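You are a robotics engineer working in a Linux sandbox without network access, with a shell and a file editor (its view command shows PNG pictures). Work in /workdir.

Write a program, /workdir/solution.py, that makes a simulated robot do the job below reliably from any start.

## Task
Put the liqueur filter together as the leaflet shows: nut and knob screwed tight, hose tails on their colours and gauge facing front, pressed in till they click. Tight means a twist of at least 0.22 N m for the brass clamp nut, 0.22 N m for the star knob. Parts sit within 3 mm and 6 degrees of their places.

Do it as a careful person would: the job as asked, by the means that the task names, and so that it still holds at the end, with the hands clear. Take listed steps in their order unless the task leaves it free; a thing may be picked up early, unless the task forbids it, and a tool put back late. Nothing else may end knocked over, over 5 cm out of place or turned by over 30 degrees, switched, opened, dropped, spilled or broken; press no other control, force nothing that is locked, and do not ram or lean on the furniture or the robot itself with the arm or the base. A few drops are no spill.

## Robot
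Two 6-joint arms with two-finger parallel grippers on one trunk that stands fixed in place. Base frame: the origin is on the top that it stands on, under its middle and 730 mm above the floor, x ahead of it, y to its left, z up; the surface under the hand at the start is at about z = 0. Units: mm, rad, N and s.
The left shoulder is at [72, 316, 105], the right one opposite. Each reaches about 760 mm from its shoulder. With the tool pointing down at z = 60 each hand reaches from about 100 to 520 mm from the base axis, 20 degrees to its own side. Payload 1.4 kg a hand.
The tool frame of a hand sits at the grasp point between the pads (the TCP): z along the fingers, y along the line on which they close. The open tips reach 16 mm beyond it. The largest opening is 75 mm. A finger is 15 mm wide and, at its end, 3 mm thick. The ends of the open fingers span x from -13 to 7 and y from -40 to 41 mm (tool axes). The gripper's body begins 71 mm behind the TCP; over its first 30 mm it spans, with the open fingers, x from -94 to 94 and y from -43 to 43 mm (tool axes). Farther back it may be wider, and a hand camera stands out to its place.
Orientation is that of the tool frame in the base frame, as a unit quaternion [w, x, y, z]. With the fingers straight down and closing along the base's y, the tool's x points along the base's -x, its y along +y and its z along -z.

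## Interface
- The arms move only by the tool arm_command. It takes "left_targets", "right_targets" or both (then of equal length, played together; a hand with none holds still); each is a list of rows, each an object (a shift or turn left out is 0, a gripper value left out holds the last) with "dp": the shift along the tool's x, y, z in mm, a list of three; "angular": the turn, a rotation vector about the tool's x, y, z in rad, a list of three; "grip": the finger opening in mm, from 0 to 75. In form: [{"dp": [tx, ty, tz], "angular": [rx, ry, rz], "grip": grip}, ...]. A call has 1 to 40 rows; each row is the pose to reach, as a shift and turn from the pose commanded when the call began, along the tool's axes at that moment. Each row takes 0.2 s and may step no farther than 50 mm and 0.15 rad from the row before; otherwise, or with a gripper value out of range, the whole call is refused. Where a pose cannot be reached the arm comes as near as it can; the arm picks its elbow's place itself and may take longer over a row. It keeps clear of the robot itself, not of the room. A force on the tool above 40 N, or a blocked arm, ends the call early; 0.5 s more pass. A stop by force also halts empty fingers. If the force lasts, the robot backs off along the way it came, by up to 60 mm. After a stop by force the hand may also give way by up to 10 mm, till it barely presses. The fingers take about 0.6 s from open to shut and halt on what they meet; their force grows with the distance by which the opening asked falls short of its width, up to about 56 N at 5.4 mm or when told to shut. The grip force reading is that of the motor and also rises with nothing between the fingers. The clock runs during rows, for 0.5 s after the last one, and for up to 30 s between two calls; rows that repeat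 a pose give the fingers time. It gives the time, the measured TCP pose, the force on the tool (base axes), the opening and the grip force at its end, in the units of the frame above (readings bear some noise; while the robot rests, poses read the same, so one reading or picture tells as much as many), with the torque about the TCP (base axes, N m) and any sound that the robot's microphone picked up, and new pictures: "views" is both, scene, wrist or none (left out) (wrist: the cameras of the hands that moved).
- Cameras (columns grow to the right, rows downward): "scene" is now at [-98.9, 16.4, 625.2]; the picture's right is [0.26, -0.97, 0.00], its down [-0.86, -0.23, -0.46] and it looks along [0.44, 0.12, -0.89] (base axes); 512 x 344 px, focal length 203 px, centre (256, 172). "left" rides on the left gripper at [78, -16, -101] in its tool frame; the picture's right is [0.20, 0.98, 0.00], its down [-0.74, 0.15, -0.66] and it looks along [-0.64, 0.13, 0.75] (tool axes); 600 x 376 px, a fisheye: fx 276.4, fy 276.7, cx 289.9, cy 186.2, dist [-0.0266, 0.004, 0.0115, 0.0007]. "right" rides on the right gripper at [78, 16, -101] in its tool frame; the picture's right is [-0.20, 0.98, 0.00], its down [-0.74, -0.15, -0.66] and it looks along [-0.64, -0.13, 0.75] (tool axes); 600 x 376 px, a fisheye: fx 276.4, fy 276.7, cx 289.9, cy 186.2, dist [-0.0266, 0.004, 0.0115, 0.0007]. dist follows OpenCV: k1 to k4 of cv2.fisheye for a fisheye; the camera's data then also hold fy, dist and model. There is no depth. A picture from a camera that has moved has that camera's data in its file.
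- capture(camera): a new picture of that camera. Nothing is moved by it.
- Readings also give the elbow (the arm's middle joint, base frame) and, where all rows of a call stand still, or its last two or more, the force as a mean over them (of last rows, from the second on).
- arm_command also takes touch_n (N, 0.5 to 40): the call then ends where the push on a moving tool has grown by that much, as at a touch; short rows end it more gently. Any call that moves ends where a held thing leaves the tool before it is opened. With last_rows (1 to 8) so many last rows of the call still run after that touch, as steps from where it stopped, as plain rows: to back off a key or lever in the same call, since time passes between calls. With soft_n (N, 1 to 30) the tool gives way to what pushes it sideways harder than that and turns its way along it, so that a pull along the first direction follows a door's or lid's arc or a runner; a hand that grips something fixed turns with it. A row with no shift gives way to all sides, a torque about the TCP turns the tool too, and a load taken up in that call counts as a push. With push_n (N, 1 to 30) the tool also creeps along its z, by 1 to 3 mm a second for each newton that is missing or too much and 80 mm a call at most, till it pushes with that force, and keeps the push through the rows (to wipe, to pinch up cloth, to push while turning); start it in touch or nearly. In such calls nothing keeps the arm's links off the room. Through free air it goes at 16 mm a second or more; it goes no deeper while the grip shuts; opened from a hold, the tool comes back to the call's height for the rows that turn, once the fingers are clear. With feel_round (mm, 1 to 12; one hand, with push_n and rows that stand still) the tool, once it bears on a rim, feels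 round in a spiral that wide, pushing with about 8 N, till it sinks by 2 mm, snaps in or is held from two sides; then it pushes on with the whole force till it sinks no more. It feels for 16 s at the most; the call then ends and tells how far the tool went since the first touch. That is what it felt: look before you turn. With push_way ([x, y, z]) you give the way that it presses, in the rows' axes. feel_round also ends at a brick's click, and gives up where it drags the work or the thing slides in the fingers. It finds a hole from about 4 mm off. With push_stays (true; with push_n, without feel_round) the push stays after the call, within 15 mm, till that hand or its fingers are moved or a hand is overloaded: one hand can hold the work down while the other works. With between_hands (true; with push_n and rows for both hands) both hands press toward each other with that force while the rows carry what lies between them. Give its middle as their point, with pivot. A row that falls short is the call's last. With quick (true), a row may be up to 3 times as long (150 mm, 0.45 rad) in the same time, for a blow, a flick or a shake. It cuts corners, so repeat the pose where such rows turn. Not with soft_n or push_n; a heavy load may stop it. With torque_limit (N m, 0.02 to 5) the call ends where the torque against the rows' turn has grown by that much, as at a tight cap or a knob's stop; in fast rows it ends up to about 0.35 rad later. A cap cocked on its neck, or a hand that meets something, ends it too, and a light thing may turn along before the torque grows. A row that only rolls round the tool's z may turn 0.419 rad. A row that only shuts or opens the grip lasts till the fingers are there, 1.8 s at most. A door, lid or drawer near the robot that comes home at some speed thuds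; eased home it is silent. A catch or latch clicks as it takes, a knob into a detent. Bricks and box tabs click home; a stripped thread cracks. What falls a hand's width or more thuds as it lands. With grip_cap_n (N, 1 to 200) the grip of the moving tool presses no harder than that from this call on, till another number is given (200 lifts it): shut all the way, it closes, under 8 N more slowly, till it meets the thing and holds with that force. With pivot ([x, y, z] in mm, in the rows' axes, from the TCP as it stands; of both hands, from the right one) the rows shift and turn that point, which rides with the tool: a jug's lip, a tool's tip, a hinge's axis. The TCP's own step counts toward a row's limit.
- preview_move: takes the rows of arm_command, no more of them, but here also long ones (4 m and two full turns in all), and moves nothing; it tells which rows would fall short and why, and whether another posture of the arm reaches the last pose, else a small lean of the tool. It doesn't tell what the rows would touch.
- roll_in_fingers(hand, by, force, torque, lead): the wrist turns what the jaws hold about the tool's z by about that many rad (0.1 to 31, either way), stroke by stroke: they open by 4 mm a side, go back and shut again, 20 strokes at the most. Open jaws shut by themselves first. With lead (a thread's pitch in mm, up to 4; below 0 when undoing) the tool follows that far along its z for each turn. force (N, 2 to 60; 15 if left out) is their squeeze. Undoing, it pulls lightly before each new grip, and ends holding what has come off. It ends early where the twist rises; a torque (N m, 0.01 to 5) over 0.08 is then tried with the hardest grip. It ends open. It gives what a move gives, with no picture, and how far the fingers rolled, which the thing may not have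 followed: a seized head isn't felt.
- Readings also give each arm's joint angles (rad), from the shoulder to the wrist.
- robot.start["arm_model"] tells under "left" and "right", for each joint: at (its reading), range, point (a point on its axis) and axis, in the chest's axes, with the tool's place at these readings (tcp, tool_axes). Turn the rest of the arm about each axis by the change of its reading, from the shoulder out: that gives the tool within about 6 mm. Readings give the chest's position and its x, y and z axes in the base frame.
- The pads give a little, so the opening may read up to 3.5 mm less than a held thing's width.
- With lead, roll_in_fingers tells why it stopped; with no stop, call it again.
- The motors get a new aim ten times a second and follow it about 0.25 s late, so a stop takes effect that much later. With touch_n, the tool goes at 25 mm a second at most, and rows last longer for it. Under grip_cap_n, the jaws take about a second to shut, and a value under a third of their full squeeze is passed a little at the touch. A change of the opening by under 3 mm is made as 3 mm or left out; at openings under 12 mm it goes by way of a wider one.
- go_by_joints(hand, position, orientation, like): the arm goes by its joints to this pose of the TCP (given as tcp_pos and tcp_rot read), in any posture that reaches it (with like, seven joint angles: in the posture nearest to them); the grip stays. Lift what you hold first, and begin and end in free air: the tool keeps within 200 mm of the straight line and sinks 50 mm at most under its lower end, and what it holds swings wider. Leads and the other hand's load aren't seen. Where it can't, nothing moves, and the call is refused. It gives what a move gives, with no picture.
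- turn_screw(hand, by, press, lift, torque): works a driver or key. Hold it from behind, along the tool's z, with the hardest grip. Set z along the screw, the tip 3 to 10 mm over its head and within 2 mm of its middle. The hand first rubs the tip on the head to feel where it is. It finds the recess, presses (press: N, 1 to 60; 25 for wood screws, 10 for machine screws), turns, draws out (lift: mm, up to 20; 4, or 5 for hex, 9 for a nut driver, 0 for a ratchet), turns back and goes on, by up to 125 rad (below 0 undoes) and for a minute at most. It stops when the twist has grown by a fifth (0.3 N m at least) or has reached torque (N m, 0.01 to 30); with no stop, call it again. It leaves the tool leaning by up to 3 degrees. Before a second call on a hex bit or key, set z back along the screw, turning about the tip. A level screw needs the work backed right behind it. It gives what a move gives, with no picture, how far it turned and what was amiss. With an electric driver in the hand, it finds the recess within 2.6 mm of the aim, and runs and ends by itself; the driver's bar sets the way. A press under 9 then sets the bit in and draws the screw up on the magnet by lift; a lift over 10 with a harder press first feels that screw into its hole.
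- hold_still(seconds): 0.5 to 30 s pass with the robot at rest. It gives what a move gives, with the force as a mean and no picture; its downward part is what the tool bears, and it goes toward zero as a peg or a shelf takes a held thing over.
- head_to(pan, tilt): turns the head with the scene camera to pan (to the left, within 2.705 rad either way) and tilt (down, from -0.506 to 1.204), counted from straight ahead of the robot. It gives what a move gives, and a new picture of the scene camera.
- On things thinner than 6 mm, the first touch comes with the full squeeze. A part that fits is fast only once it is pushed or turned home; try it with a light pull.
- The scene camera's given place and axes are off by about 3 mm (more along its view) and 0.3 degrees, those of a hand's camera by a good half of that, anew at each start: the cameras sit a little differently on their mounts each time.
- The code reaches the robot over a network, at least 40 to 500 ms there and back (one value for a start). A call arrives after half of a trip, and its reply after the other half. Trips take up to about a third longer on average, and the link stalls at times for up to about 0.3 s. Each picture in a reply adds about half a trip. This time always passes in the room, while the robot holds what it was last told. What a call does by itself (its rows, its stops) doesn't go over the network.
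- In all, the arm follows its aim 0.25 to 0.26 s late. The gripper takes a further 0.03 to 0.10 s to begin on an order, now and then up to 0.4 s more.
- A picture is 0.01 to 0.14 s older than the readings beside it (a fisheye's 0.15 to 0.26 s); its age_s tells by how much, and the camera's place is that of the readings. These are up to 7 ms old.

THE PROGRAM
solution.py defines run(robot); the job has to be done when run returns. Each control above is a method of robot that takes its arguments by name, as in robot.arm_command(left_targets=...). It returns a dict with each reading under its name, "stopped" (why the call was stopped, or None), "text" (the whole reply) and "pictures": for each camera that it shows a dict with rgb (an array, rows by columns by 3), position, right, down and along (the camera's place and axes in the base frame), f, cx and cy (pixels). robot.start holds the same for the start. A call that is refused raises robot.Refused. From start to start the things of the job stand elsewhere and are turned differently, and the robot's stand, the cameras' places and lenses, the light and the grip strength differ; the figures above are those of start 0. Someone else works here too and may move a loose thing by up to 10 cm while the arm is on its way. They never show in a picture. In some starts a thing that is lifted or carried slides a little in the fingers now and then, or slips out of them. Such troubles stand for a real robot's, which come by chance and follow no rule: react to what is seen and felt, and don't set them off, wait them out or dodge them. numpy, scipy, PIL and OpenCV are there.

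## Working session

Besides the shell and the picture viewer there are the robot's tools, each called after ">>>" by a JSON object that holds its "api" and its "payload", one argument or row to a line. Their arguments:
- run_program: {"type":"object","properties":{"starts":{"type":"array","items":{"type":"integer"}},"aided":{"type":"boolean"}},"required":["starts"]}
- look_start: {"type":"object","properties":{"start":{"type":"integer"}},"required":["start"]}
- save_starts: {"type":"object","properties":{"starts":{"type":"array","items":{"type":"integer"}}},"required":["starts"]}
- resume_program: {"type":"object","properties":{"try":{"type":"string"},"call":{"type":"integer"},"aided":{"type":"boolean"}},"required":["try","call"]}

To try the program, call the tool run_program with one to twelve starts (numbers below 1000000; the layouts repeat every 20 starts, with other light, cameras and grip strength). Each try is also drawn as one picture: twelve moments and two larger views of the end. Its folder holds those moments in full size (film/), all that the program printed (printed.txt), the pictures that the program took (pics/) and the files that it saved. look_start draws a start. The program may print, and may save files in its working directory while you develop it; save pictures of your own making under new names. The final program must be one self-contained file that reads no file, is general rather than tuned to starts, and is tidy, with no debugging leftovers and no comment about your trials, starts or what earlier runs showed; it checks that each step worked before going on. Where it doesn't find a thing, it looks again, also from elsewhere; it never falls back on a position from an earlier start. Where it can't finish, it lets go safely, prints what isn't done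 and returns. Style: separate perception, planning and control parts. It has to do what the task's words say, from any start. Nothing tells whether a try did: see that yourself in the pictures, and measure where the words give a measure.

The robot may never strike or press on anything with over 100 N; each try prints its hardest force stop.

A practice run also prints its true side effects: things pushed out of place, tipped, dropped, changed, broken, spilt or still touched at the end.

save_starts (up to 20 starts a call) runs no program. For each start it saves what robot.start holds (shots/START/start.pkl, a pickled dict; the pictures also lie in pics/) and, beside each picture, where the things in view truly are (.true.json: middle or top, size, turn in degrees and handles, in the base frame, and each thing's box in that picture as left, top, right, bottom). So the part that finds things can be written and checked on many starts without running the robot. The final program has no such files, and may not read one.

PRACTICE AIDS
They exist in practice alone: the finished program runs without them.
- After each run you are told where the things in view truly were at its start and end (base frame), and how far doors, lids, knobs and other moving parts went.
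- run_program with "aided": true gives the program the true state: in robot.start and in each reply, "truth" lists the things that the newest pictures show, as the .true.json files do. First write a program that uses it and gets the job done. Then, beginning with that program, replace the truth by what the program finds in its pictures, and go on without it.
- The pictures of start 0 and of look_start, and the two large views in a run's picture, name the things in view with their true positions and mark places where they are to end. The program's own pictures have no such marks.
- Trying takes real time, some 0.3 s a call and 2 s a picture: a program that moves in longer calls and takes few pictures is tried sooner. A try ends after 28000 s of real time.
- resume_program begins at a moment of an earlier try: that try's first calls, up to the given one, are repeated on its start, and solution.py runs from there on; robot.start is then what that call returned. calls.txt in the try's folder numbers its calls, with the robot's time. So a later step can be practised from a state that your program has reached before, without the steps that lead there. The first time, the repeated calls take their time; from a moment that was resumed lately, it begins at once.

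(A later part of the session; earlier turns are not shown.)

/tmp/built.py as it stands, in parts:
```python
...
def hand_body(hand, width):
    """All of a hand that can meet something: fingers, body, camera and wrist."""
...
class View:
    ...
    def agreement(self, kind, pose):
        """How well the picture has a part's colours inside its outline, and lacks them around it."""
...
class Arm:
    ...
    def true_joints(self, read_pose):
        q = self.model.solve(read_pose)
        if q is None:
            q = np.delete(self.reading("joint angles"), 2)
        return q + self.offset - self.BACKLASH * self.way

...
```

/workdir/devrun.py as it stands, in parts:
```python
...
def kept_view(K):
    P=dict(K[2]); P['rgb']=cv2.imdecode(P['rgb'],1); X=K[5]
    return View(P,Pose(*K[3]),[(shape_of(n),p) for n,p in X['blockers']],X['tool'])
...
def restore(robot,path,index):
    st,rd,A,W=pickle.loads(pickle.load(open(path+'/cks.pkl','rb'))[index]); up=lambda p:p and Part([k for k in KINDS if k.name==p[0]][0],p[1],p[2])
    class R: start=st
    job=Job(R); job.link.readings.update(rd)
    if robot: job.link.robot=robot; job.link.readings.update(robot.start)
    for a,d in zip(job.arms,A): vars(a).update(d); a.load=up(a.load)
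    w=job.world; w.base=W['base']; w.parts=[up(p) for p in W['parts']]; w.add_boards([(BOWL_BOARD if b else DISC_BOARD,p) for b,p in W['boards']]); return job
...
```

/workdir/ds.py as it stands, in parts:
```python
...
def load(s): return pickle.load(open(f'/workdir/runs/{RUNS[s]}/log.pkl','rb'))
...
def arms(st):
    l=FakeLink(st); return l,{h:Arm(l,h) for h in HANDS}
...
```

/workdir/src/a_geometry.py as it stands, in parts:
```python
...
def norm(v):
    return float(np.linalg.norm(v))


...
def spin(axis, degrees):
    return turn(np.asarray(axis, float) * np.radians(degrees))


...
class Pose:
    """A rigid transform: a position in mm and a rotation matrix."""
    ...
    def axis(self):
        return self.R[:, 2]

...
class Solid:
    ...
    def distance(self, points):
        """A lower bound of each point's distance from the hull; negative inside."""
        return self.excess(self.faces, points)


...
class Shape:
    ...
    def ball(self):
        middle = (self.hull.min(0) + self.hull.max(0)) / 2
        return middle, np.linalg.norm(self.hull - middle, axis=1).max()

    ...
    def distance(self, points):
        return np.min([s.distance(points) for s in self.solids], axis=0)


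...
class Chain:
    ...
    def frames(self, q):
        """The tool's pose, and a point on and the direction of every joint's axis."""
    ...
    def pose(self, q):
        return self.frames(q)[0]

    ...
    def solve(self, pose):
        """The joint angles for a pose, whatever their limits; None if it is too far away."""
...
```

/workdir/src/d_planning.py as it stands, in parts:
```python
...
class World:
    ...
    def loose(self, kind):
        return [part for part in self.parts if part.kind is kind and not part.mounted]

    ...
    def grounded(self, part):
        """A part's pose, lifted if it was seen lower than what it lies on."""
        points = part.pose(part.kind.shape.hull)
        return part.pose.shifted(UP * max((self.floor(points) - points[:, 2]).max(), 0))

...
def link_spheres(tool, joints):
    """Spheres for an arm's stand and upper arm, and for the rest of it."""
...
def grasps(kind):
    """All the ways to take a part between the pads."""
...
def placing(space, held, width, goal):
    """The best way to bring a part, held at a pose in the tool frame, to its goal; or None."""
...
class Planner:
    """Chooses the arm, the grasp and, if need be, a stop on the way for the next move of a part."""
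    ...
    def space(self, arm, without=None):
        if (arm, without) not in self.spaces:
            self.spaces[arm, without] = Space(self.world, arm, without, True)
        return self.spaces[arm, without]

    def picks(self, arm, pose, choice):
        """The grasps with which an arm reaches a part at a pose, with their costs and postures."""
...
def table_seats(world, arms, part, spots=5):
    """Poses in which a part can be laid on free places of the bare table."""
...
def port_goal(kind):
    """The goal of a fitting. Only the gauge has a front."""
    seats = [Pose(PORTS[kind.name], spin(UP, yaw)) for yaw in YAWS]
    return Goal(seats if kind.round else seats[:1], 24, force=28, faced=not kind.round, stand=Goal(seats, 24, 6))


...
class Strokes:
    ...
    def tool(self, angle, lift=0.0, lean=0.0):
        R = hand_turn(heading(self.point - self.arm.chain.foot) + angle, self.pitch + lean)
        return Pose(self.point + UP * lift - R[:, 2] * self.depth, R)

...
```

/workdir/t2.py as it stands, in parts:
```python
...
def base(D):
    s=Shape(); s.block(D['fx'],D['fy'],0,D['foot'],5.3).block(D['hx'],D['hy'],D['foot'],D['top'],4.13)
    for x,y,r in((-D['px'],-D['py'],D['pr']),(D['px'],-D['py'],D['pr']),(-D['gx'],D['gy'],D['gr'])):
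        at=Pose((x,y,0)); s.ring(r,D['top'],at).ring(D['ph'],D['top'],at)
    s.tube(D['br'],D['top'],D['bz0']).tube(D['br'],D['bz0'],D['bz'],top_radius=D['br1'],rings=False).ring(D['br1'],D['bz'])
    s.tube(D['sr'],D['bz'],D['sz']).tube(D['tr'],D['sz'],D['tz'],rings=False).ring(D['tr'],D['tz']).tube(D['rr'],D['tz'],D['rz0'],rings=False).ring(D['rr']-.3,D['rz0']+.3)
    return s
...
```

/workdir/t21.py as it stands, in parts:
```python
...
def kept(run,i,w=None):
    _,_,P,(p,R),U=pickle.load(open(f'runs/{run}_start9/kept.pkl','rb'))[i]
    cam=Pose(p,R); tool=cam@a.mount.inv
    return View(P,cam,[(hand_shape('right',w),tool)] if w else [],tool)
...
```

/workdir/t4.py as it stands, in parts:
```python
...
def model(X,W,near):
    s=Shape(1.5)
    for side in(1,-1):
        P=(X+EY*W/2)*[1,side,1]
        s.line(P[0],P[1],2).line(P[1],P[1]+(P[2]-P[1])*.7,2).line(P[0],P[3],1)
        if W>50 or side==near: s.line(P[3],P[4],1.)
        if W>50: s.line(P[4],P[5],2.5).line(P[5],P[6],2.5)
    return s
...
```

View /workdir/v/a.png

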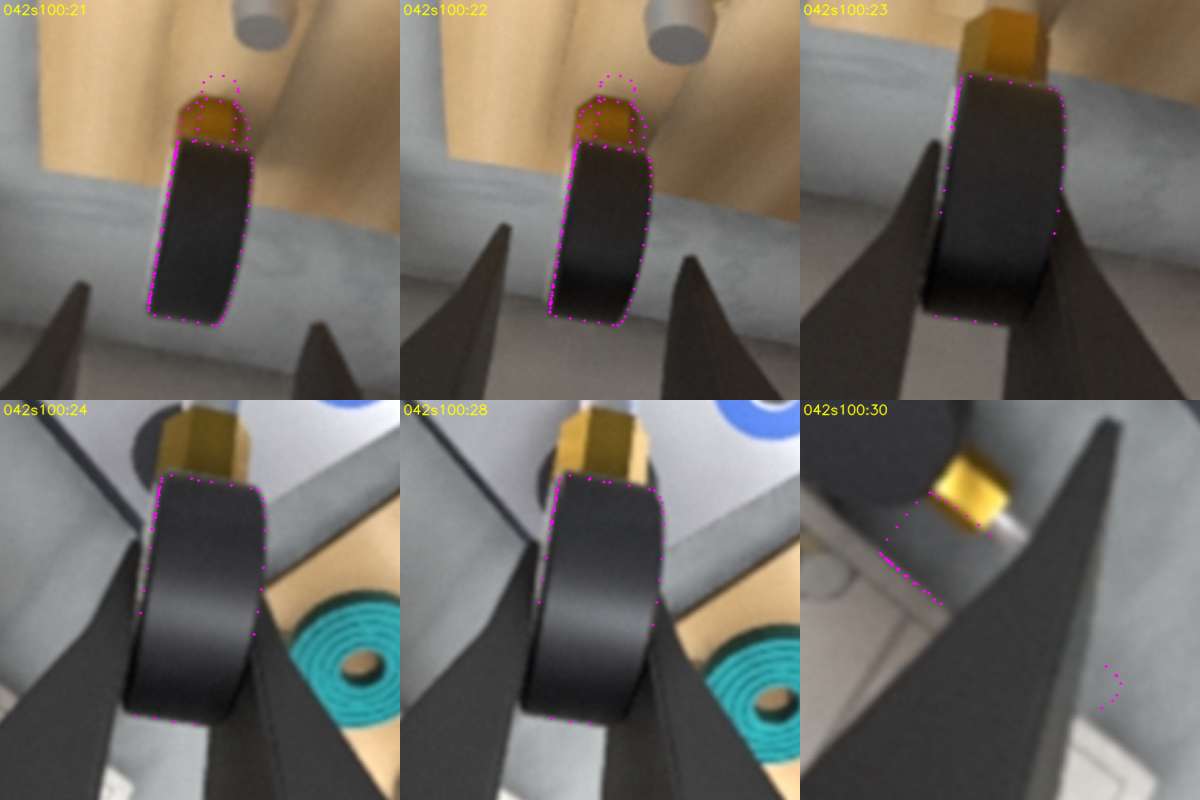

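```bash
cd /workdir && for s in 104 107 116; do echo == $s; sed -n '/STEP 15/,$p' runs/042_start$s/log.txt | grep -v -E "located|no hand can|cannot be put" | cut -c1-150 | head -62; done
```

```text
== 104
  172 STEP 15 press in the gauge t=172.5
  172 plan gauge [ 267.7 -350.4   40.8] right 3.38 (-10, 90, -8) direct
  177 see gauge 0.88 0.90 1.00 [-1.9 -1.4  2.2  0.   0.3 -0.2] #22
  185 see gauge 0.89 0.89 1.00 [ 0.7  0.2  0.8  0.  -0.1  0.2] #23
  190 at [ 0.9  1.1  1.9 -0.1 -0.3 -0.2]
  192 width 43.80 25.40
  193 load 0.84 0.89 [ 0.  -0.8 -0.2  0.9  0.6 -0.2] #24
  222 STEP 16 press in the blue tail t=222.3
  251 STEP 17 press in the yellow tail t=250.6
  279 END t=278.7
== 107
  205 STEP 15 press in the gauge t=205.2
  381 STEP 16 press in the blue tail t=381.2
  481 STEP 17 press in the yellow tail t=480.7
  481 plan yellow tail [ 264.  -386.8   32.1] right 2.91 (0, 9.5) direct
  492 see yellow tail 0.84 0.84 1.00 [ 1.5  0.3 -0.7  0.   0.1 -0. ] #23
  496 see yellow tail 0.86 0.87 1.00 [ 0.6  0.   0.5  0.1 -0.1 -0. ] #24
  501 at [ 0.5 -0.8 -0.1 -0.  -0.2  0.2]
  503 width 23.00 28.60
  504 load 0.89 0.62 [-0.6 -0.4  0.8  0.9  0.9  0. ] #25
  512 load 0.68 0.59 [-0.2 -0.   0.3 -0.2  0.2  0. ] #26
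  512 base 0.80 0.18 [-3.8  1.4  0.4  0.   0.4  0.4] #27
  516 load 0.72 0.61 [ 0.2  0.1 -0.1  0.  -0.  -0. ] #28
  516 base 0.81 0.16 [-0.3 -0.1  0.   0.1  0.3 -0. ] #29
  516 off [1.1 1.2 0.8 0.  0.1 0.1]
  520 load 0.68 0.61 [-0.   0.1 -0.1 -0.3 -0.   0. ] #30
  520 base 0.83 0.16 [ 1.  -0.2  0.3  0.1  0.3 -0.1] #31
  520 off [-0.8 -0.2 -0.4  0.2 -0.2  0.1]
  524 load 0.70 0.61 [-0.1 -0.1  0.1  0.1  0.  -0. ] #32
  524 base 0.83 0.16 [ 0.2 -0.4  0.1  0.1  0.3 -0.1] #33
  524 off [ 0.2 -0.   0.1 -0.   0.1  0. ]
  524    TRUE lined yellow tail [-1.  -1.6 70. ] tilt 1 yaw 39 [46.0, 95.0]
  530 entered 7.39
  534 pushed 5.07
  536 press 6 [-0.1 -0.1  3.3 -0.  -0.1  0.2] [-0.5, -1.4, 12.5]
  538 press 12 [-0.4 -0.9  2.5 -0.1 -0.2  0. ] [0.5, -0.3, 18.0]
  540 HEARD snap
  540 press 17 [-0.3 -1.2 -1.2 -0.2 -0.5  0.2] [0.1, -1.2, 16.5]
  546    TRUE let go yellow tail [-0.  -1.5 53. ] tilt 2 yaw 39 [28.0, 78.0]
  546 base 0.78 0.17 [-0.4  0.1  0.   0.1  0.2  0.1] #34
  546 seated 0.89 0.64 1.00 [ 0.1 -0.5 -0.1 -0.2 -0.3  0. ] #35
  546 END t=546.2
== 116
  168 STEP 15 press in the gauge t=168.5
  168 plan gauge [ 252.8 -566.4   41.7] right 1.91 (0, 90, -8) direct
  173 see gauge 0.92 0.90 1.00 [-1.8  4.1  2.5 -0.1  0.   0.1] #23
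  178 see gauge 0.90 0.88 1.00 [ 0.  -0.2  1.  -0.   0.   0. ] #24
  183 at [ 0.1  0.9  0.1 -0.1 -0.1 -0.2]
  185 width 43.80 28.40
  187 load 0.82 0.89 [-0.9 -0.7 -0.3  0.8  0.4 -0.2] #25
  198 load 0.81 0.89 [ 0.   0.1 -0.1 -0.2 -0.1  0.1] #26
  198 base 0.93 0.36 [-0.7 -4.7  0.7 -0.4 -0.3  0.2] #27
  202 load 0.78 0.89 [ 0. -0.  0.  0.  0.  0.] #28
  202 base 0.87 0.36 [ 0.1 -0.9  1.  -0.3 -0.1 -0.1] #29
  202 off [-1.9  1.4 -1.5 -0.3  0.2  0. ]
  206 load 0.77 0.89 [-0.1  0.   0.   0.  -0.1 -0. ] #30
  206 base 0.87 0.35 [-0.3  0.9  0.9 -0.   0.2  0.1] #31
  206 off [-0.3 -1.6 -1.8 -0.4 -0.2  0. ]
  211 load 0.79 0.89 [ 0.1  0.  -0.  -0.   0.1  0. ] #32
  211 base 0.86 0.36 [-0.4  0.5  0.8  0.1  0.2  0.1] #33
  211 off [ 2.1  0.4  1.6  0.  -0.6 -0. ]
  215 load 0.78 0.89 [ 0.   0.1  0.  -0.2  0.1  0. ] #34
  215 base 0.89 0.35 [ 0.7 -1.   1.   0.  -0.  -0.2] #35
  215 off [-0.9  1.7 -0.9  0.   0.6  0.2]
  215    TRUE lined gauge [-0.6  0.3 81. ] tilt 1 yaw 1 [45.0, 117.0]
  221 entered 3.82
  224 press 6 [-1.6  1.8 -0.1  0.5  0.1  0.1] [0.4, 0.8, 5.8]
  226 press 12 [-2.2  1.8 -0.9  0.3  0.7  0.2] [-1.4, 1.2, 9.7]
  228 press 17 [-3.4  1.4 -1.3  0.4  0.9  0.2] [-1.2, 1.4, 10.6]
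  230 press 22 [-4.8  1.2 -2.6  0.3  1.3 -0.2] [0.3, 1.0, 15.7]
  232 HEARD snap
  232 press 27 [-6.2  1.3 -4.8  0.4  1.7 -0.1] [1.7, 3.0, 17.6]
  240    TRUE let go gauge [-0.6  0.3 64. ] tilt 0 yaw 0 [29.0, 100.0]
  240 base 0.86 0.33 [-0.7  1.   0.5 -0.2  0.1  0.2] #36
  240 seated 0.84 0.83 1.00 [-0.4  0.9 -1.3 -0.   0.2 -0.4] #37
  240 STEP 16 press in the blue tail t=239.5
  316 STEP 17 press in the yellow tail t=316.4
  316 plan yellow tail [ 249.8 -495.2   28.8] right 3.65 (0, 9.5) direct
  328 see yellow tail 0.91 0.91 1.00 [-1.4  4.2  3.3 -0.   0.   0. ] #38
  332 see yellow tail 0.90 0.91 1.00 [-0.9  0.1  1.   0.   0.2 -0. ] #39
  337 at [-1.1  1.3 -0.3  0.1  0.2 -0.1]
  339 width 23.10 29.30
  342 load 0.89 0.60 [-0.1  0.   0.3 -0.2  0.8 -0. ] #40
  350 load 0.93 0.57 [-0.1 -0.2  0.1  0.2  0.  -0. ] #41
  350 base 0.97 0.13 [-3.   2.   1.3 -0.1 -0.  -0.4] #42
  355 load 0.86 0.57 [ 0.2  0.1 -0.  -0.1  0.2  0. ] #43
  355 base 0.95 0.10 [-0.2 -0.8  1.1 -0.1  0.  -0.1] #44
  355 off [-0.2  0.4  0.4  0.1  0.3  0.2]
  355    TRUE lined yellow tail [-0.1  2.1 71. ] tilt 1 yaw -72 [46.0, 96.0]
  362 entered 7.65
  366 pushed 4.90
  369 press 6 [ 0.7  0.3  3.5  0.2 -0.5  0.1] [1.8, 0.8, 10.9]
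  371 press 12 [ 1.   0.4  2.6  0.2 -0.4 -0. ] [0.4, 0.7, 13.9]
  373 press 17 [ 0.9  0.   1.2  0.1 -0.4  0.1] [-0.5, -0.6, 18.6]
  375 HEARD snap
  375 press 22 [ 1.1  0.  -3.   0.1 -0.1 -0. ] [0.6, -0.2, 21.1]
  382    TRUE let go yellow tail [-0.1  0.7 53. ] tilt 1 yaw -73 [28.0, 78.0]
  382 base 0.99 0.12 [ 0.   0.2  1.3 -0.2  0.1  0.2] #45
  382 seated 0.89 0.86 1.00 [ 0.3 -0.3 -0.7  0.3 -0.1  0.1] #46
  382 END t=381.6
```

View /workdir/runs/042_start107/film.png

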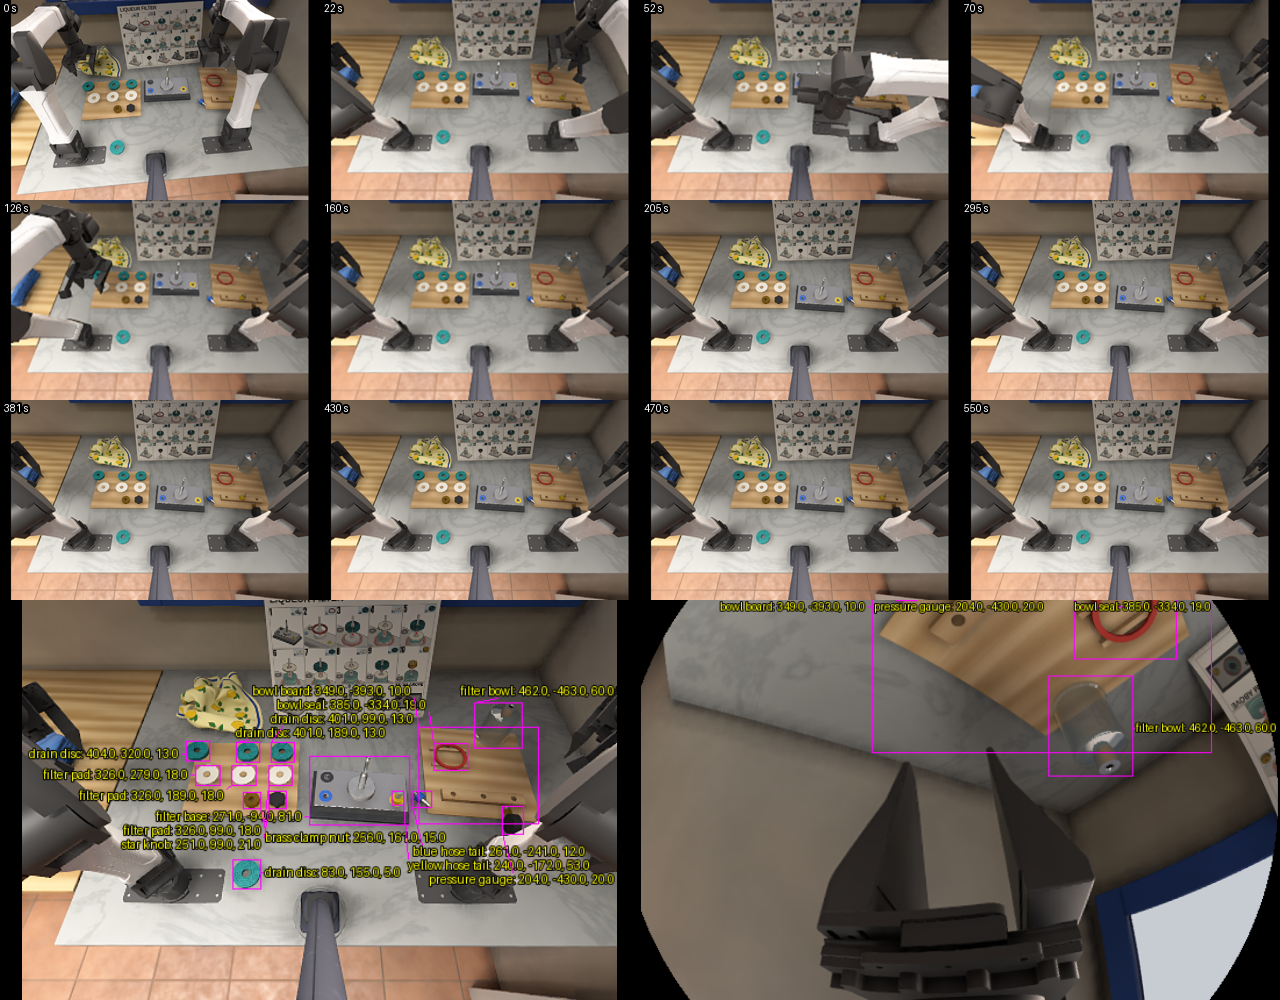

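```bash
cd /workdir && cat > t38.py <<'EOF'
import devrun,time; from devrun import *
def diag(run,ck,kind):
    job=restore(None,'runs/042_start%d'%run,ck); w=job.world; part=w.loose(kind)[0]; pose=w.grounded(part)
    print('==',run,kind.name,'mid',part.middle,'lift',pose.p[2]-part.pose.p[2],'axis',part.pose.axis.round(2).tolist(),'base',w.base.p,round(w.base.yaw))
    P=Planner(w,job.arms,[])
    for arm in job.arms:
        out={}
        for c,g,qs in P.picks(arm,pose,grasps(kind)):
            sp=P.space(arm,part); gap=min(P.space(arm).gap(q,g.opening) for q in qs[:2]); out[g.family[0]]=max(out.get(g.family[0],-99),round(gap))
        print(arm.hand,'picks',sorted(out.items()))
        goal=port_goal(kind); fam={g.family:g for g in grasps(kind)}
        print('   stand',[(f[0],round(x.cost,1)) if kind.round else (f,round(x.cost,1)) for f,g in fam.items() if abs(f[0])>40 and len(f)==2 for x in [placing(P.space(arm,part),g.tool.inv,g.width,goal.stand)] if x])
    seats=table_seats(w,job.arms,part); print('seats',{tuple(s(kind.shape.ball[0]).round().tolist()) for s in seats})
    for arm in job.arms:
        print(arm.hand,sorted({g.family[0] for s in seats[::2] for c,g,qs in P.picks(arm,s,[g for g in grasps(kind) if 40<abs(g.family[0])<70]) if min(P.space(arm,part).gap(q,g.opening) for q in qs[:2])>2}))
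diag(116,16,BLUE); diag(107,16,BLUE); diag(107,15,GAUGE); diag(100,16,GAUGE)
EOF
python3 t38.py
```

```text
== 116 blue tail mid [ 241.6 -375.1   16.5] lift 3.567311847780161 axis [1.0, 0.03, 0.02] base [ 327.5 -187.8    0. ] 45
left picks []
   stand []
right picks [(75, 1), (90, 1), (105, -11)]
   stand [(-52, np.float64(0.3)), (-48, np.float64(0.2)), (42, np.float64(0.3)), (48, np.float64(0.3)), (55, np.float64(0.4)), (59, np.float64(1.1)), (62, np.float64(0.6))]
seats {(160.0, -140.0, 12.0), (170.0, 0.0, 12.0), (220.0, -100.0, 12.0), (290.0, -70.0, 12.0), (150.0, -70.0, 12.0)}
left [-62, -56, -52, -48, 48, 55, 59, 62]
right [-62, -56, -52, -48, 48, 55, 59, 62]
== 107 blue tail mid [ 261.5 -242.9   11.4] lift 1.1105977281275194 axis [-0.77, -0.63, 0.04] base [273.8 -94.6   0. ] -94
left picks [(-105, -9), (-90, -8)]
   stand [(-52, np.float64(0.6)), (-48, np.float64(0.5)), (42, np.float64(0.1)), (48, np.float64(0.1)), (55, np.float64(0.1)), (59, np.float64(0.1)), (62, np.float64(0.1))]
right picks [(-105, -5), (-90, -8)]
   stand [(-56, np.float64(1.1)), (-52, np.float64(1.5)), (-48, np.float64(0.2)), (42, np.float64(0.3)), (48, np.float64(0.5)), (55, np.float64(0.3)), (59, np.float64(0.3)), (62, np.float64(0.3))]
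seats {(430.0, -90.0, 12.0), (120.0, -110.0, 12.0), (140.0, -40.0, 12.0), (420.0, -160.0, 12.0), (140.0, 40.0, 12.0)}
left [-62, -56, -52, -48]
right [-62, -56, -52, -48, 48, 55, 59, 62]
== 107 gauge mid [ 204.6 -433.6   16.6] lift 5.734526355438209 axis [-0.99, 0.07, 0.13] base [273.8 -94.6   0. ] -94
left picks []
   stand [((-62, 90), np.float64(0.5)), ((-56, 90), np.float64(0.4)), ((-52, 90), np.float64(0.4)), ((-48, 90), np.float64(0.4)), ((42, 90), np.float64(0.0)), ((48, 90), np.float64(0.0)), ((55, 90), np.float64(0.0)), ((59, 90), np.float64(0.0)), ((62, 90), np.float64(0.0)), ((-62, 270), np.float64(0.5)), ((-56, 270), np.float64(0.4)), ((-52, 270), np.float64(0.4)), ((-48, 270), np.float64(0.4)), ((42, 270), np.float64(0.0)), ((48, 270), np.float64(0.0)), ((55, 270), np.float64(0.0)), ((59, 270), np.float64(0.0)), ((62, 270), np.float64(0.0)), ((-62, 0), np.float64(0.5)), ((-56, 0), np.float64(0.4)), ((-52, 0), np.float64(0.4)), ((-48, 0), np.float64(0.4)), ((42, 0), np.float64(0.0)), ((48, 0), np.float64(0.0)), ((55, 0), np.float64(0.0)), ((59, 0), np.float64(0.0)), ((62, 0), np.float64(0.0)), ((-62, 180), np.float64(0.5)), ((-56, 180), np.float64(0.4)), ((-52, 180), np.float64(0.4)), ((-48, 180), np.float64(0.4)), ((42, 180), np.float64(0.0)), ((48, 180), np.float64(0.0)), ((55, 180), np.float64(0.0)), ((59, 180), np.float64(0.0)), ((62, 180), np.float64(0.0))]
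right picks [(-105, 9), (-90, 11), (-75, 7), (-62, -18), (-56, -18), (-52, -18), (-48, -18), (-40, -18), (-30, -16), (35, -27), (42, -27), (48, -27), (55, -27), (59, -27), (62, -27)]
   stand [((-62, 90), np.float64(0.5)), ((-56, 90), np.float64(0.5)), ((-52, 90), np.float64(0.3)), ((-48, 90), np.float64(0.3)), ((42, 90), np.float64(0.4)), ((48, 90), np.float64(0.4)), ((55, 90), np.float64(0.5)), ((59, 90), np.float64(0.6)), ((62, 90), np.float64(0.6)), ((-62, 270), np.float64(0.5)), ((-56, 270), np.float64(0.5)), ((-52, 270), np.float64(0.3)), ((-48, 270), np.float64(0.3)), ((42, 270), np.float64(0.4)), ((48, 270), np.float64(0.4)), ((55, 270), np.float64(0.5)), ((59, 270), np.float64(0.6)), ((62, 270), np.float64(0.6)), ((-62, 0), np.float64(1.4)), ((-56, 0), np.float64(1.5)), ((-52, 0), np.float64(0.3)), ((-48, 0), np.float64(0.3)), ((42, 0), np.float64(0.2)), ((48, 0), np.float64(0.3)), ((55, 0), np.float64(0.3)), ((59, 0), np.float64(0.4)), ((62, 0), np.float64(0.4)), ((-62, 180), np.float64(1.4)), ((-56, 180), np.float64(1.5)), ((-52, 180), np.float64(0.3)), ((-48, 180), np.float64(0.3)), ((42, 180), np.float64(0.2)), ((48, 180), np.float64(0.3)), ((55, 180), np.float64(0.3)), ((59, 180), np.float64(0.4)), ((62, 180), np.float64(0.4))]
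seats {(430.0, -90.0, 9.0), (120.0, -110.0, 9.0), (430.0, -170.0, 9.0), (140.0, -40.0, 9.0), (140.0, 40.0, 9.0)}
left [-62, -56, -52, -48, 55, 59, 62]
right [-62, -56, -52, -48, 55, 59, 62]
== 100 gauge mid [442.2 254.3  25.9] lift 0.0 axis [-0.14, -0.98, 0.17] base [301. 152.   0.] -98
left picks []
   stand [((-62, 90), np.float64(0.5)), ((-56, 90), np.float64(0.4)), ((-52, 90), np.float64(0.4)), ((-48, 90), np.float64(0.4)), ((42, 90), np.float64(0.1)), ((48, 90), np.float64(0.0)), ((55, 90), np.float64(0.0)), ((59, 90), np.float64(0.0)), ((62, 90), np.float64(0.0)), ((-62, 270), np.float64(0.5)), ((-56, 270), np.float64(0.4)), ((-52, 270), np.float64(0.4)), ((-48, 270), np.float64(0.4)), ((42, 270), np.float64(0.1)), ((48, 270), np.float64(0.0)), ((55, 270), np.float64(0.0)), ((59, 270), np.float64(0.0)), ((62, 270), np.float64(0.0)), ((-62, 0), np.float64(0.5)), ((-56, 0), np.float64(0.4)), ((-52, 0), np.float64(0.4)), ((-48, 0), np.float64(0.4)), ((42, 0), np.float64(0.0)), ((48, 0), np.float64(0.0)), ((55, 0), np.float64(0.0)), ((59, 0), np.float64(0.0)), ((62, 0), np.float64(0.0)), ((-62, 180), np.float64(0.5)), ((-56, 180), np.float64(0.4)), ((-52, 180), np.float64(0.4)), ((-48, 180), np.float64(0.4)), ((42, 180), np.float64(0.0)), ((48, 180), np.float64(0.0)), ((55, 180), np.float64(0.0)), ((59, 180), np.float64(0.0)), ((62, 180), np.float64(0.0))]
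right picks []
   stand [((-62, 0), np.float64(1.7)), ((-62, 180), np.float64(1.7))]
seats {(430.0, 110.0, 9.0), (110.0, -110.0, 9.0), (330.0, -360.0, 9.0), (140.0, 60.0, 9.0), (150.0, 130.0, 9.0)}
left [-62, -56, -52, -48, 55, 59, 62]
right [-62, -56, -52, -48, 55, 59, 62]
```

```bash
cd /workdir && for s in 119 105; do echo == $s; sed -n '/STEP 15/,$p' runs/042_start$s/log.txt | grep -E "plan|TROUBLE|STEP|TRUE|entered|pushed|HEARD|found|width" | cut -c1-150 | head -56; done
```

```text
== 119
  153 STEP 15 press in the gauge t=153.0
  153 plan gauge [ 244.  -263.9   13.6] right 6.02 (105, 270, 25) table
  179 width 43.70 31.20
  204    TRUE let go gauge [-0.1 -7.4 -0.3] tilt 90 yaw 158 [0.0, 18.0]
  204 plan gauge [110.3 -59.8   8.7] left 3.45 (-62, 90) stand
  228 width 44.10 31.10
  231 TROUBLE press in the gauge there is no free way for the arm
  260    TRUE let go gauge [-1.3 -0.2 -0.4] tilt 90 yaw -103 [0.0, 18.0]
  260 plan gauge [351.1 250.9   8.1] left 3.38 (-62, 90) stand
  281 width 44.10 26.10
  304    TRUE lined gauge [ 0.3 -0.8 82. ] tilt 1 yaw -30 [46.0, 118.0]
  310 entered 2.53
  312    TRUE let go gauge [ 2.5 -2.1 -4.1] tilt 0 yaw -29 [30.0, 101.0]
  312 plan gauge [161.2 134.8  67.2] left 1.29 (0, 270, -15) direct
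  312 TROUBLE press in the gauge there is no free way for the arm
  318 plan gauge [161.2 134.8  67.2] right 1.98 (20, 90, -15) direct
  327 TROUBLE press in the gauge the right arm was stopped on its way
  334 plan gauge [161.2 134.8  67.2] left 3.79 (0, 270, -15) direct
  354 width 42.90 30.40
  372    TRUE lined gauge [-0.6  0.3 83. ] tilt 1 yaw 1 [48.0, 119.0]
  378 entered 2.48
  386 HEARD snap
  391    TRUE let go gauge [ 0.3 -0.8 64. ] tilt 0 yaw 0 [29.0, 100.0]
  391 STEP 16 press in the blue tail t=391.1
  391 plan blue tail [215.   -8.3  11.8] right 5.37 (-56, 9.5) table
  417 width 23.00 26.00
  436    TRUE let go blue tail [ 3.4 -4.8 -0.5] tilt 90 yaw 27 [-3.0, 26.0]
  436 plan blue tail [112.2 -74.6  10. ] right 3.55 (62, 9.5) stand
  456 width 22.20 26.20
  483    TRUE lined blue tail [ 1.5 -2.9 70. ] tilt 3 yaw -120 [45.0, 95.0]
  489 entered 8.38
  493 pushed 6.88
  496    TRUE let go blue tail [ 0.7 -6.7 -2.1] tilt 1 yaw -120 [34.0, 83.0]
  496 TROUBLE press in the blue tail the blue tail is gone from where it was
  512 found blue tail []
  528 found drain disc []
  528 found star knob []
  528 found bowl []
  528 found blue tail []
  552 found drain disc []
  552 found star knob []
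  552 found bowl []
  552 found blue tail []
  552 TROUBLE press in the blue tail the blue tail is nowhere to be seen
  579 found drain disc []
  579 found star knob []
  579 found bowl []
  579 found blue tail []
  605 found drain disc []
  605 found star knob []
  605 found bowl []
  605 found blue tail []
  605 TROUBLE press in the blue tail the blue tail is nowhere to be seen
  630 found drain disc []
  630 found star knob []
  630 found bowl []
== 105
  249 STEP 15 press in the gauge t=249.3
  249 plan gauge [ 217.  -308.    18.8] right 8.58 (59, 90) stand
  267 width 64.00 0.10
  270 TROUBLE press in the gauge the fingers missed the gauge
  276 plan gauge [ 220.1 -306.6   19.1] right 7.33 (-90, 270, -25) table
  308 width 43.60 28.90
  331    TRUE let go gauge [ 0.9 -0.6 -0.6] tilt 90 yaw 58 [0.0, 18.0]
  331 plan gauge [429.7 -81.2   9.4] right 2.86 (-56, 270) stand
  353 width 43.90 26.40
  355 TROUBLE press in the gauge there is no free way for the arm
  383    TRUE let go gauge [-2.4 -2.3  0.1] tilt 90 yaw 78 [0.0, 18.0]
  383 plan gauge [430.7 -80.8   8.8] right 2.82 (-56, 270) stand
  401 width 44.10 25.70
  404 TROUBLE press in the gauge there is no free way for the arm
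  431    TRUE let go gauge [-2.1 -2.5  0.1] tilt 90 yaw 78 [0.0, 18.0]
  431 plan gauge [433.1 -79.6   8.2] right 2.82 (-56, 270) stand
  449 width 43.90 26.00
  451 TROUBLE press in the gauge there is no free way for the arm
  478    TRUE let go gauge [-2.  -2.3  0.2] tilt 90 yaw 78 [0.0, 18.0]
  478 plan gauge [432.4 -79.8   8.5] right 2.82 (-56, 270) stand
  496 width 43.90 24.80
  499 TROUBLE press in the gauge the gauge did not come up with the hand
  511 found gauge [(([430.9, -84.7,   1.4]), 90)]
  511 plan gauge [430.9 -84.7   1.4] right 2.83 (-56, 270) stand
  531 width 43.90 29.30
  534 TROUBLE press in the gauge there is no free way for the arm
  562    TRUE let go gauge [-2.3 -1.6  0.2] tilt 90 yaw 78 [0.0, 18.0]
  562 plan gauge [431.5 -78.6   8.5] right 2.82 (-56, 270) stand
  576 width 43.90 25.30
  579 TROUBLE press in the gauge there is no free way for the arm
  606    TRUE let go gauge [-2.1 -1.4  0. ] tilt 90 yaw 78 [0.0, 18.0]
  606 plan gauge [431.1 -79.7   8. ] right 2.82 (-56, 270) stand
  620 width 43.90 26.20
  623 TROUBLE press in the gauge there is no free way for the arm
  650    TRUE let go gauge [-2.9 -0.7  0.2] tilt 90 yaw 83 [0.0, 18.0]
  650 plan gauge [430.6 -79.    8.3] right 2.82 (-56, 270) stand
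  663 width 43.90 26.00
  666 TROUBLE press in the gauge there is no free way for the arm
  666 STEP 16 press in the blue tail t=666.1
  683    TRUE let go gauge [-2.2 -0.9  0.1] tilt 90 yaw 78 [0.0, 18.0]
  683 plan blue tail [ 279.3 -178.1   12. ] right 5.50 (-56, 9.5) stand
  700 width 22.30 29.30
  702 TROUBLE press in the blue tail the blue tail cannot be put down as it is held
  724    TRUE let go blue tail [-2.  -1.4  0.9] tilt 90 yaw 88 [-3.0, 26.0]
  724 plan blue tail [311.8 -89.5   9. ] right 2.75 (-48, 9.5) stand
  737 width 22.30 28.50
  762    TRUE lined blue tail [-1.6  0.6 67. ] tilt 1 yaw -45 [43.0, 92.0]
  768 entered 9.83
  772 pushed 7.63
  775    TRUE let go blue tail [ 2.3  1.3 -5.1] tilt 1 yaw -46 [34.0, 83.0]
  775 TROUBLE press in the blue tail the blue tail is gone from where it was
  786 found blue tail []
  829 found star knob []
  829 found bowl []
  829 found blue tail []
  872 found star knob []
```

```bash
cd /workdir && for s in 105 104 107 116 119; do echo == $s; sed -n '/STEP 1 /,/STEP 15/p' runs/042_start$s/log.txt | cut -c1-150 ; done; grep -n "short" runs/042_start119/log.txt | cut -c1-250; awk '$2>318 && $2<329' runs/042_start119/trace.txt | cut -c1-330;  grep -n -B2 "gone from" runs/042_start119/log.txt runs/042_start105/log.txt | cut -c1-200
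```

```text
== 105
   72 STEP 1 draw the base near t=71.9
   72 spot [407.6  -4.9   0. ] 78.42 [167.6  -4.9   0. ] 88.67
  106 base 0.72 0.75 [-1.1  1.   0.1  0.   0.6  0. ] #19
  120 haul [-14.   -0.1   0. ] [ 9.7 -5.8 -2.1  0.7  0.5 -4.5] 15.40 [17.9, -0.4, 0.8]
  123 haul [-16.9   1.6   0. ] [ 3.7 -2.8 -2.6  0.5  1.  -3.2] 15.80 [19.2, -0.8, 1.6]
  125 haul [-18.    2.5   0. ] [-0.1  0.3 -1.9  0.7  1.  -2.3] 15.40 [18.6, -2.4, -0.1]
  128 haul [-18.    2.4   0. ] [ 1.7  1.6 -1.7  1.   1.1 -3.3] 15.40 [17.7, 1.0, 0.4]
  129 haul [-18.5   1.9   0. ] [-3.9  0.9 -1.7  0.6  1.3 -1.4] 15.40 [16.4, 3.1, 0.7]
  139 located 0.78 [166.3   6.2   0. ] 39.44
  139 spot [166.3   6.2   0. ] 39.44 [196.3  46.2   0. ] 27.59
  145 base 0.66 0.72 [ 6.8 -2.3  3.6  0.3  0.8 -0.1] #20
  155 STOPPED stopped in row 6 (right hand): the force on the tool passed its limit at 41 N (the readings are from after the stop); the commanded pose
  164 located 0.78 [177.9  27.7   0. ] 39.93
  164 spot [177.9  27.7   0. ] 39.93 [187.9 -42.3   0. ] 3.32
  171 base 0.72 0.86 [ 9.3 -4.4  3.  -0.1  0.4  0.1] #21
  185 STOPPED stopped in row 6 (left hand): the force on the tool passed its limit at 40 N (the readings are from after the stop); the commanded pose 
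  194 located 0.73 [179.   10.8   0. ] 41.91
  194 spot [179.   10.8   0. ] 41.91 [179.  -29.2   0. ] 2.84
  201 base 0.76 0.88 [ 8.9 -4.5  2.9 -0.1  0.5 -0.1] #22
  212 haul [ -3.8 -13.5   0. ] [-1.2  0.3  2.6 -0.6  0.7  0.1] 15.80 [0.8, 21.3, 0.0]
  222 located 0.74 [170.6 -21.3  -0. ] 41.93
  222 spot [170.6 -21.3   0. ] 41.93 [180.6 -31.3   0. ] 1.38
  229 base 0.68 0.88 [ 8.4 -5.6  3.2 -0.3  0.6 -0.1] #23
  249 located 0.74 [170.7 -21.2  -0. ] 41.92
  249 STEP 15 press in the gauge t=249.3
== 104
   80 STEP 1 draw the base near t=79.8
   80 spot [358.7   9.1   0. ] -172.44 [208.7  49.1   0. ] 66.05
  116 base 0.70 0.75 [-0.5 -2.4  0.9 -0.4  0.5 -0.1] #20
  127 haul [-13.5   3.7   0. ] [11.8  0.1 -1.7 -1.4 -1.   3.3] 15.80 [18.0, -3.4, -0.2]
  130 STOPPED stopped in row 9 (left hand): the held thing left the tool; the commanded pose is now the measured one
  139 located 0.77 [295.8  31.8   0.1] -168.12
  139 spot [295.8  31.8   0. ] -168.12 [205.8  41.8   0. ] 17.25
  145 base 0.72 0.73 [-3.8 -1.5  1.4 -0.4  0.5 -0.1] #21
  160 haul [-13.9   1.9   0. ] [ 9.2  2.9 -0.8 -1.1 -1.   3.5] 15.50 [15.9, 0.0, -0.2]
  162 haul [-16.6   1.    0. ] [ 6.9  1.8 -0.2 -1.4 -0.3  3.1] 15.50 [18.9, 0.0, -0.3]
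  172 located 0.79 [233.2  41.6   0.1] -161.00
  172 spot [233.2  41.6   0. ] -161.00 [203.2  41.6   0. ] 0.87
  172 STEP 15 press in the gauge t=172.5
== 107
  167 STEP 1 draw the base near t=167.3
  167 spot [354.3 -80.    0. ] -91.35 [254.3 -90.    0. ] 20.70
  181 base 0.70 0.85 [ 0.3  3.1  1.5  0.5  0.  -0.1] #22
  193 haul [-13.9  -1.8   0. ] [ 6.   1.2 -3.1  1.4 -0.7 -2. ] 15.50 [14.9, 2.9, 0.0]
  195 haul [-15.7  -2.2   0. ] [ 3.5 -1.5 -3.   1.4 -0.4 -2.5] 15.50 [19.0, 0.4, -1.1]
  205 located 0.74 [273.8 -94.6   0.1] -94.28
  205 spot [273.8 -94.6   0. ] -94.28 [263.8 -94.6   0. ] 0.21
  205 STEP 15 press in the gauge t=205.2
== 116
   97 STEP 1 draw the base near t=96.8
   97 spot [ 341.7 -193.6    0. ] 44.77 [ 311.7 -183.6    0. ] 1.50
  137 base 0.81 0.87 [-0.8 -3.4  2.5 -0.6  0.6  0.1] #22
  153 haul [-12.9   5.3   0. ] [16.2 -9.7 -0.3 -2.  -1.9  0.4] 15.30 [19.3, -12.8, 0.3]
  154 haul [-17.8   8.3   0. ] [ 5.6 -5.1 -1.3 -0.8 -0.7 -0.1] 15.30 [17.7, -7.8, 1.6]
  168 located 0.69 [ 328.8 -183.4    0. ] 45.11
  168 spot [ 328.8 -183.4    0. ] 45.11 [ 318.8 -183.4    0. ] 0.44
  168 STEP 15 press in the gauge t=168.5
== 119
  120 STEP 1 draw the base near t=119.7
  120 spot [302.4 169.9   0. ] 0.93 [232.4 109.9   0. ] 1.78
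  124 base 0.82 0.71 [-2.2  4.1  2.1  0.6  0.8  0.1] #13
  139 haul [-10.2  -9.6   0. ] [11.5 11.  -1.1  3.3 -1.2 -1.3] 15.60 [14.0, 12.7, -0.3]
  141 haul [-13.6 -12.9   0. ] [ 6.   5.7 -2.   2.2 -0.1 -1.4] 15.20 [16.5, 13.3, -0.2]
  142 haul [-15.4 -14.7   0. ] [-1.  -1.3 -1.9  0.5  1.1 -0.9] 15.20 [15.8, 11.1, 0.0]
  153 located 0.76 [244.7 110.6   0.1] 3.25
  153 spot [244.7 110.6   0. ] 3.25 [234.7 110.6   0. ] 0.09
  153 STEP 15 press in the gauge t=153.0
103:  327 short None ['right hand out of reach, approached as far as the arm can']
94 323.9 arm_ r n15  -> p[104.  -25.7 320.7] w64.0 g0 F[-0.6  0.3 -0.8] T[-0.03, 0.01, -0.03]  
95 326.4 arm_ r n10  -> p[123.6 125.9 153.9] w64.0 g0 F[ 0.5 -6.3 -2.2] T[0.06, 0.05, 0.05]  {'right hand out of reach, approached as far as the arm can': 'row 9 (row 9: the arm would meet the other arm; short by 4.0 mm and 0.017 rad)'}
96 327.2 go_b r n0  -> p[124.  126.  154.7] w64.0 g0 F[-0.6  0.  -0.5] T[-0.02, 0.0, 0.0]  
runs/042_start119/log.txt-166-  496    TRUE let go blue tail [ 0.7 -6.7 -2.1] tilt 1 yaw -120 [34.0, 83.0]
runs/042_start119/log.txt-167-  496 see blue tail 0.00 0.59 1.00 [ 1.2 -3.3 -0.4 -1.6 -0.8  0. ] #67
runs/042_start119/log.txt:168:  496 TROUBLE press in the blue tail the blue tail is gone from where it was
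--
runs/042_start105/log.txt-213-  775    TRUE let go blue tail [ 2.3  1.3 -5.1] tilt 1 yaw -46 [34.0, 83.0]
runs/042_start105/log.txt-214-  775 see blue tail 0.00 0.69 1.00 [-0.8 -0.4 -2.  -0.5 -1.3 -0. ] #86
runs/042_start105/log.txt:215:  775 TROUBLE press in the blue tail the blue tail is gone from where it was
```

```bash
cd /workdir && cat > t39.py <<'EOF'
import devrun,time; from devrun import *
def parts(job,arm,q):
    tool,j,_=arm.chain.frames(q); o=arm.other.chain.frames(arm.other.parking); S=np.vstack(link_spheres(*o[:2])); body=hand_body(arm.hand,64)
    lo,up=link_spheres(tool,j); L=np.vstack([lo,up]); ap=np.linalg.norm(L[:,None,:3]-S[:,:3],axis=-1)-S[:,3]-L[:,3:]
    i,k=np.unravel_index(ap.argmin(),ap.shape); d=body.distance(tool.inv(S[:,:3]))-S[:,3]
    print('body',d.min().round(),'at',d.argmin(),'spheres',ap.min().round(),i,k,'of',len(L),'parking',arm.other.chain.pose(arm.other.parking).p)
for run,hand,fam,ps in ((100,0,(10,90,-15),[(215.9,-184.3,102.2),(217.5,-181.4,114.6)]),(119,1,(20,90,-15),[(124,126,154.7)])):
    job=restore(None,'runs/042_start%d'%run,15); arm=job.arms[hand]; part=job.world.loose(GAUGE)[0]
    if run==119: part.pose=job.world.base@Pose(PORTS['gauge'],spin(UP,-29))
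    for g in grasps(GAUGE):
        if g.family==fam:
            T=part.pose@g.tool; print(T.p, T.R[:,0], T.axis)
            for p in ps:
                q=arm.chain.solve(T); rp=arm.model.pose(q-arm.offset); q2=arm.true_joints(Pose(p,rp.R)); print(arm.chain.pose(q2).p); parts(job,arm,q2)
            parts(job,arm,q); parts(job,arm,arm.chain.solve(T@Pose(-UP*62)))
EOF
python3 t39.py; cat exp_self.py | head -30
```

```text
[ 215.4 -212.3   61.7] [-1.  -0.1 -0.2] [ 0.2 -0.2 -1. ]
[ 205.9 -203.4  108.8]
body 23.0 at 6 spheres 39.0 21 24 of 26 parking [ 299.2 -301.3  205. ]
[ 207.6 -200.4  121.2]
body 32.0 at 6 spheres 38.0 22 24 of 26 parking [ 299.2 -301.3  205. ]
body 4.0 at 4 spheres 36.0 23 4 of 26 parking [ 299.2 -301.3  205. ]
body 33.0 at 6 spheres 41.0 22 24 of 26 parking [ 299.2 -301.3  205. ]
[160.3 132.8  84.6] [-0.3 -0.9 -0.3] [ 0.4  0.2 -0.9]
[131.9 118.8 150.2]
body 37.0 at 11 spheres 72.0 19 11 of 26 parking [200.8 468.2 205. ]
body 47.0 at 11 spheres 73.0 19 10 of 26 parking [200.8 468.2 205. ]
body 45.0 at 9 spheres 72.0 19 11 of 26 parking [200.8 468.2 205. ]
import devrun; from devrun import *
def main(robot):
    job=Job(robot); job.raise_arms(); rng=np.random.default_rng(1); out=[]
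    for arm in job.arms:
      side=1 if arm.hand=='left' else -1
      for n in range(200):
        # a sweep from a good pose toward a doubtful one
        while True:
            az=side*rng.uniform(50,130)*rng.choice([1,1,-1]); r=rng.uniform(170,260); z=rng.uniform(10,90); pitch=rng.uniform(-45,50); rel=rng.choice([0,rng.uniform(-130,130)],p=[.25,.75])
            foot=arm.chain.foot
            P=lambda r,z,pitch: Pose(foot+spin(UP,az)@vec(r,0,z),hand_turn(az+rel,pitch))
            r2=rng.uniform(70,170)
            qs=[arm.joints(P(x,z,pitch),0.01) for x in np.linspace(r+60,r2,30)]
            k=next((i for i,q in enumerate(qs) if q is None),30)
            if k>=14: qs=qs[:k]; break
        q0=arm.q; qs=list(np.linspace(q0,qs[0],9)[1:])+qs
        rows=[]
        for q in qs:
            s=arm.read_pose.inv@arm.model.pose(q); rows.append({'dp':s.p.tolist(),'angular':rotvec(s.R).tolist()})
        try: r=robot.preview_move(**{arm.hand+'_targets':rows}); out.append((arm.hand,np.array(qs),r['text']))
        except robot.Refused as e: out.append((arm.hand,np.array(qs),'REFUSED '+str(e)))
    pickle.dump(out,open('self.pkl','wb')); print(out[0][2][:600]); print(out[1][2][:600])
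```

```bash
cd /workdir && python3 show.py 042s119:64-67+042s105:85-86+042s116:23,36 4 330; cat > t40.py <<'EOF'
import devrun; from devrun import *
for run,i in ((119,67),(105,86)):
    K=pickle.load(open('runs/042_start%d/kept.pkl'%run,'rb'))[i]; v=kept_view(K); print(K[5]['items'][0][0], v.agreement(BLUE,K[5]['items'][0][1]),[n for n,p in K[5]['blockers']])
EOF
python3 t40.py
```

```text
blue tail 0.9345654444769025 [('right', 36), 'bowl', 'star knob', 'gauge']
blue tail 0.45916853565722704 [('right', 36), 'bowl', 'star knob']
```

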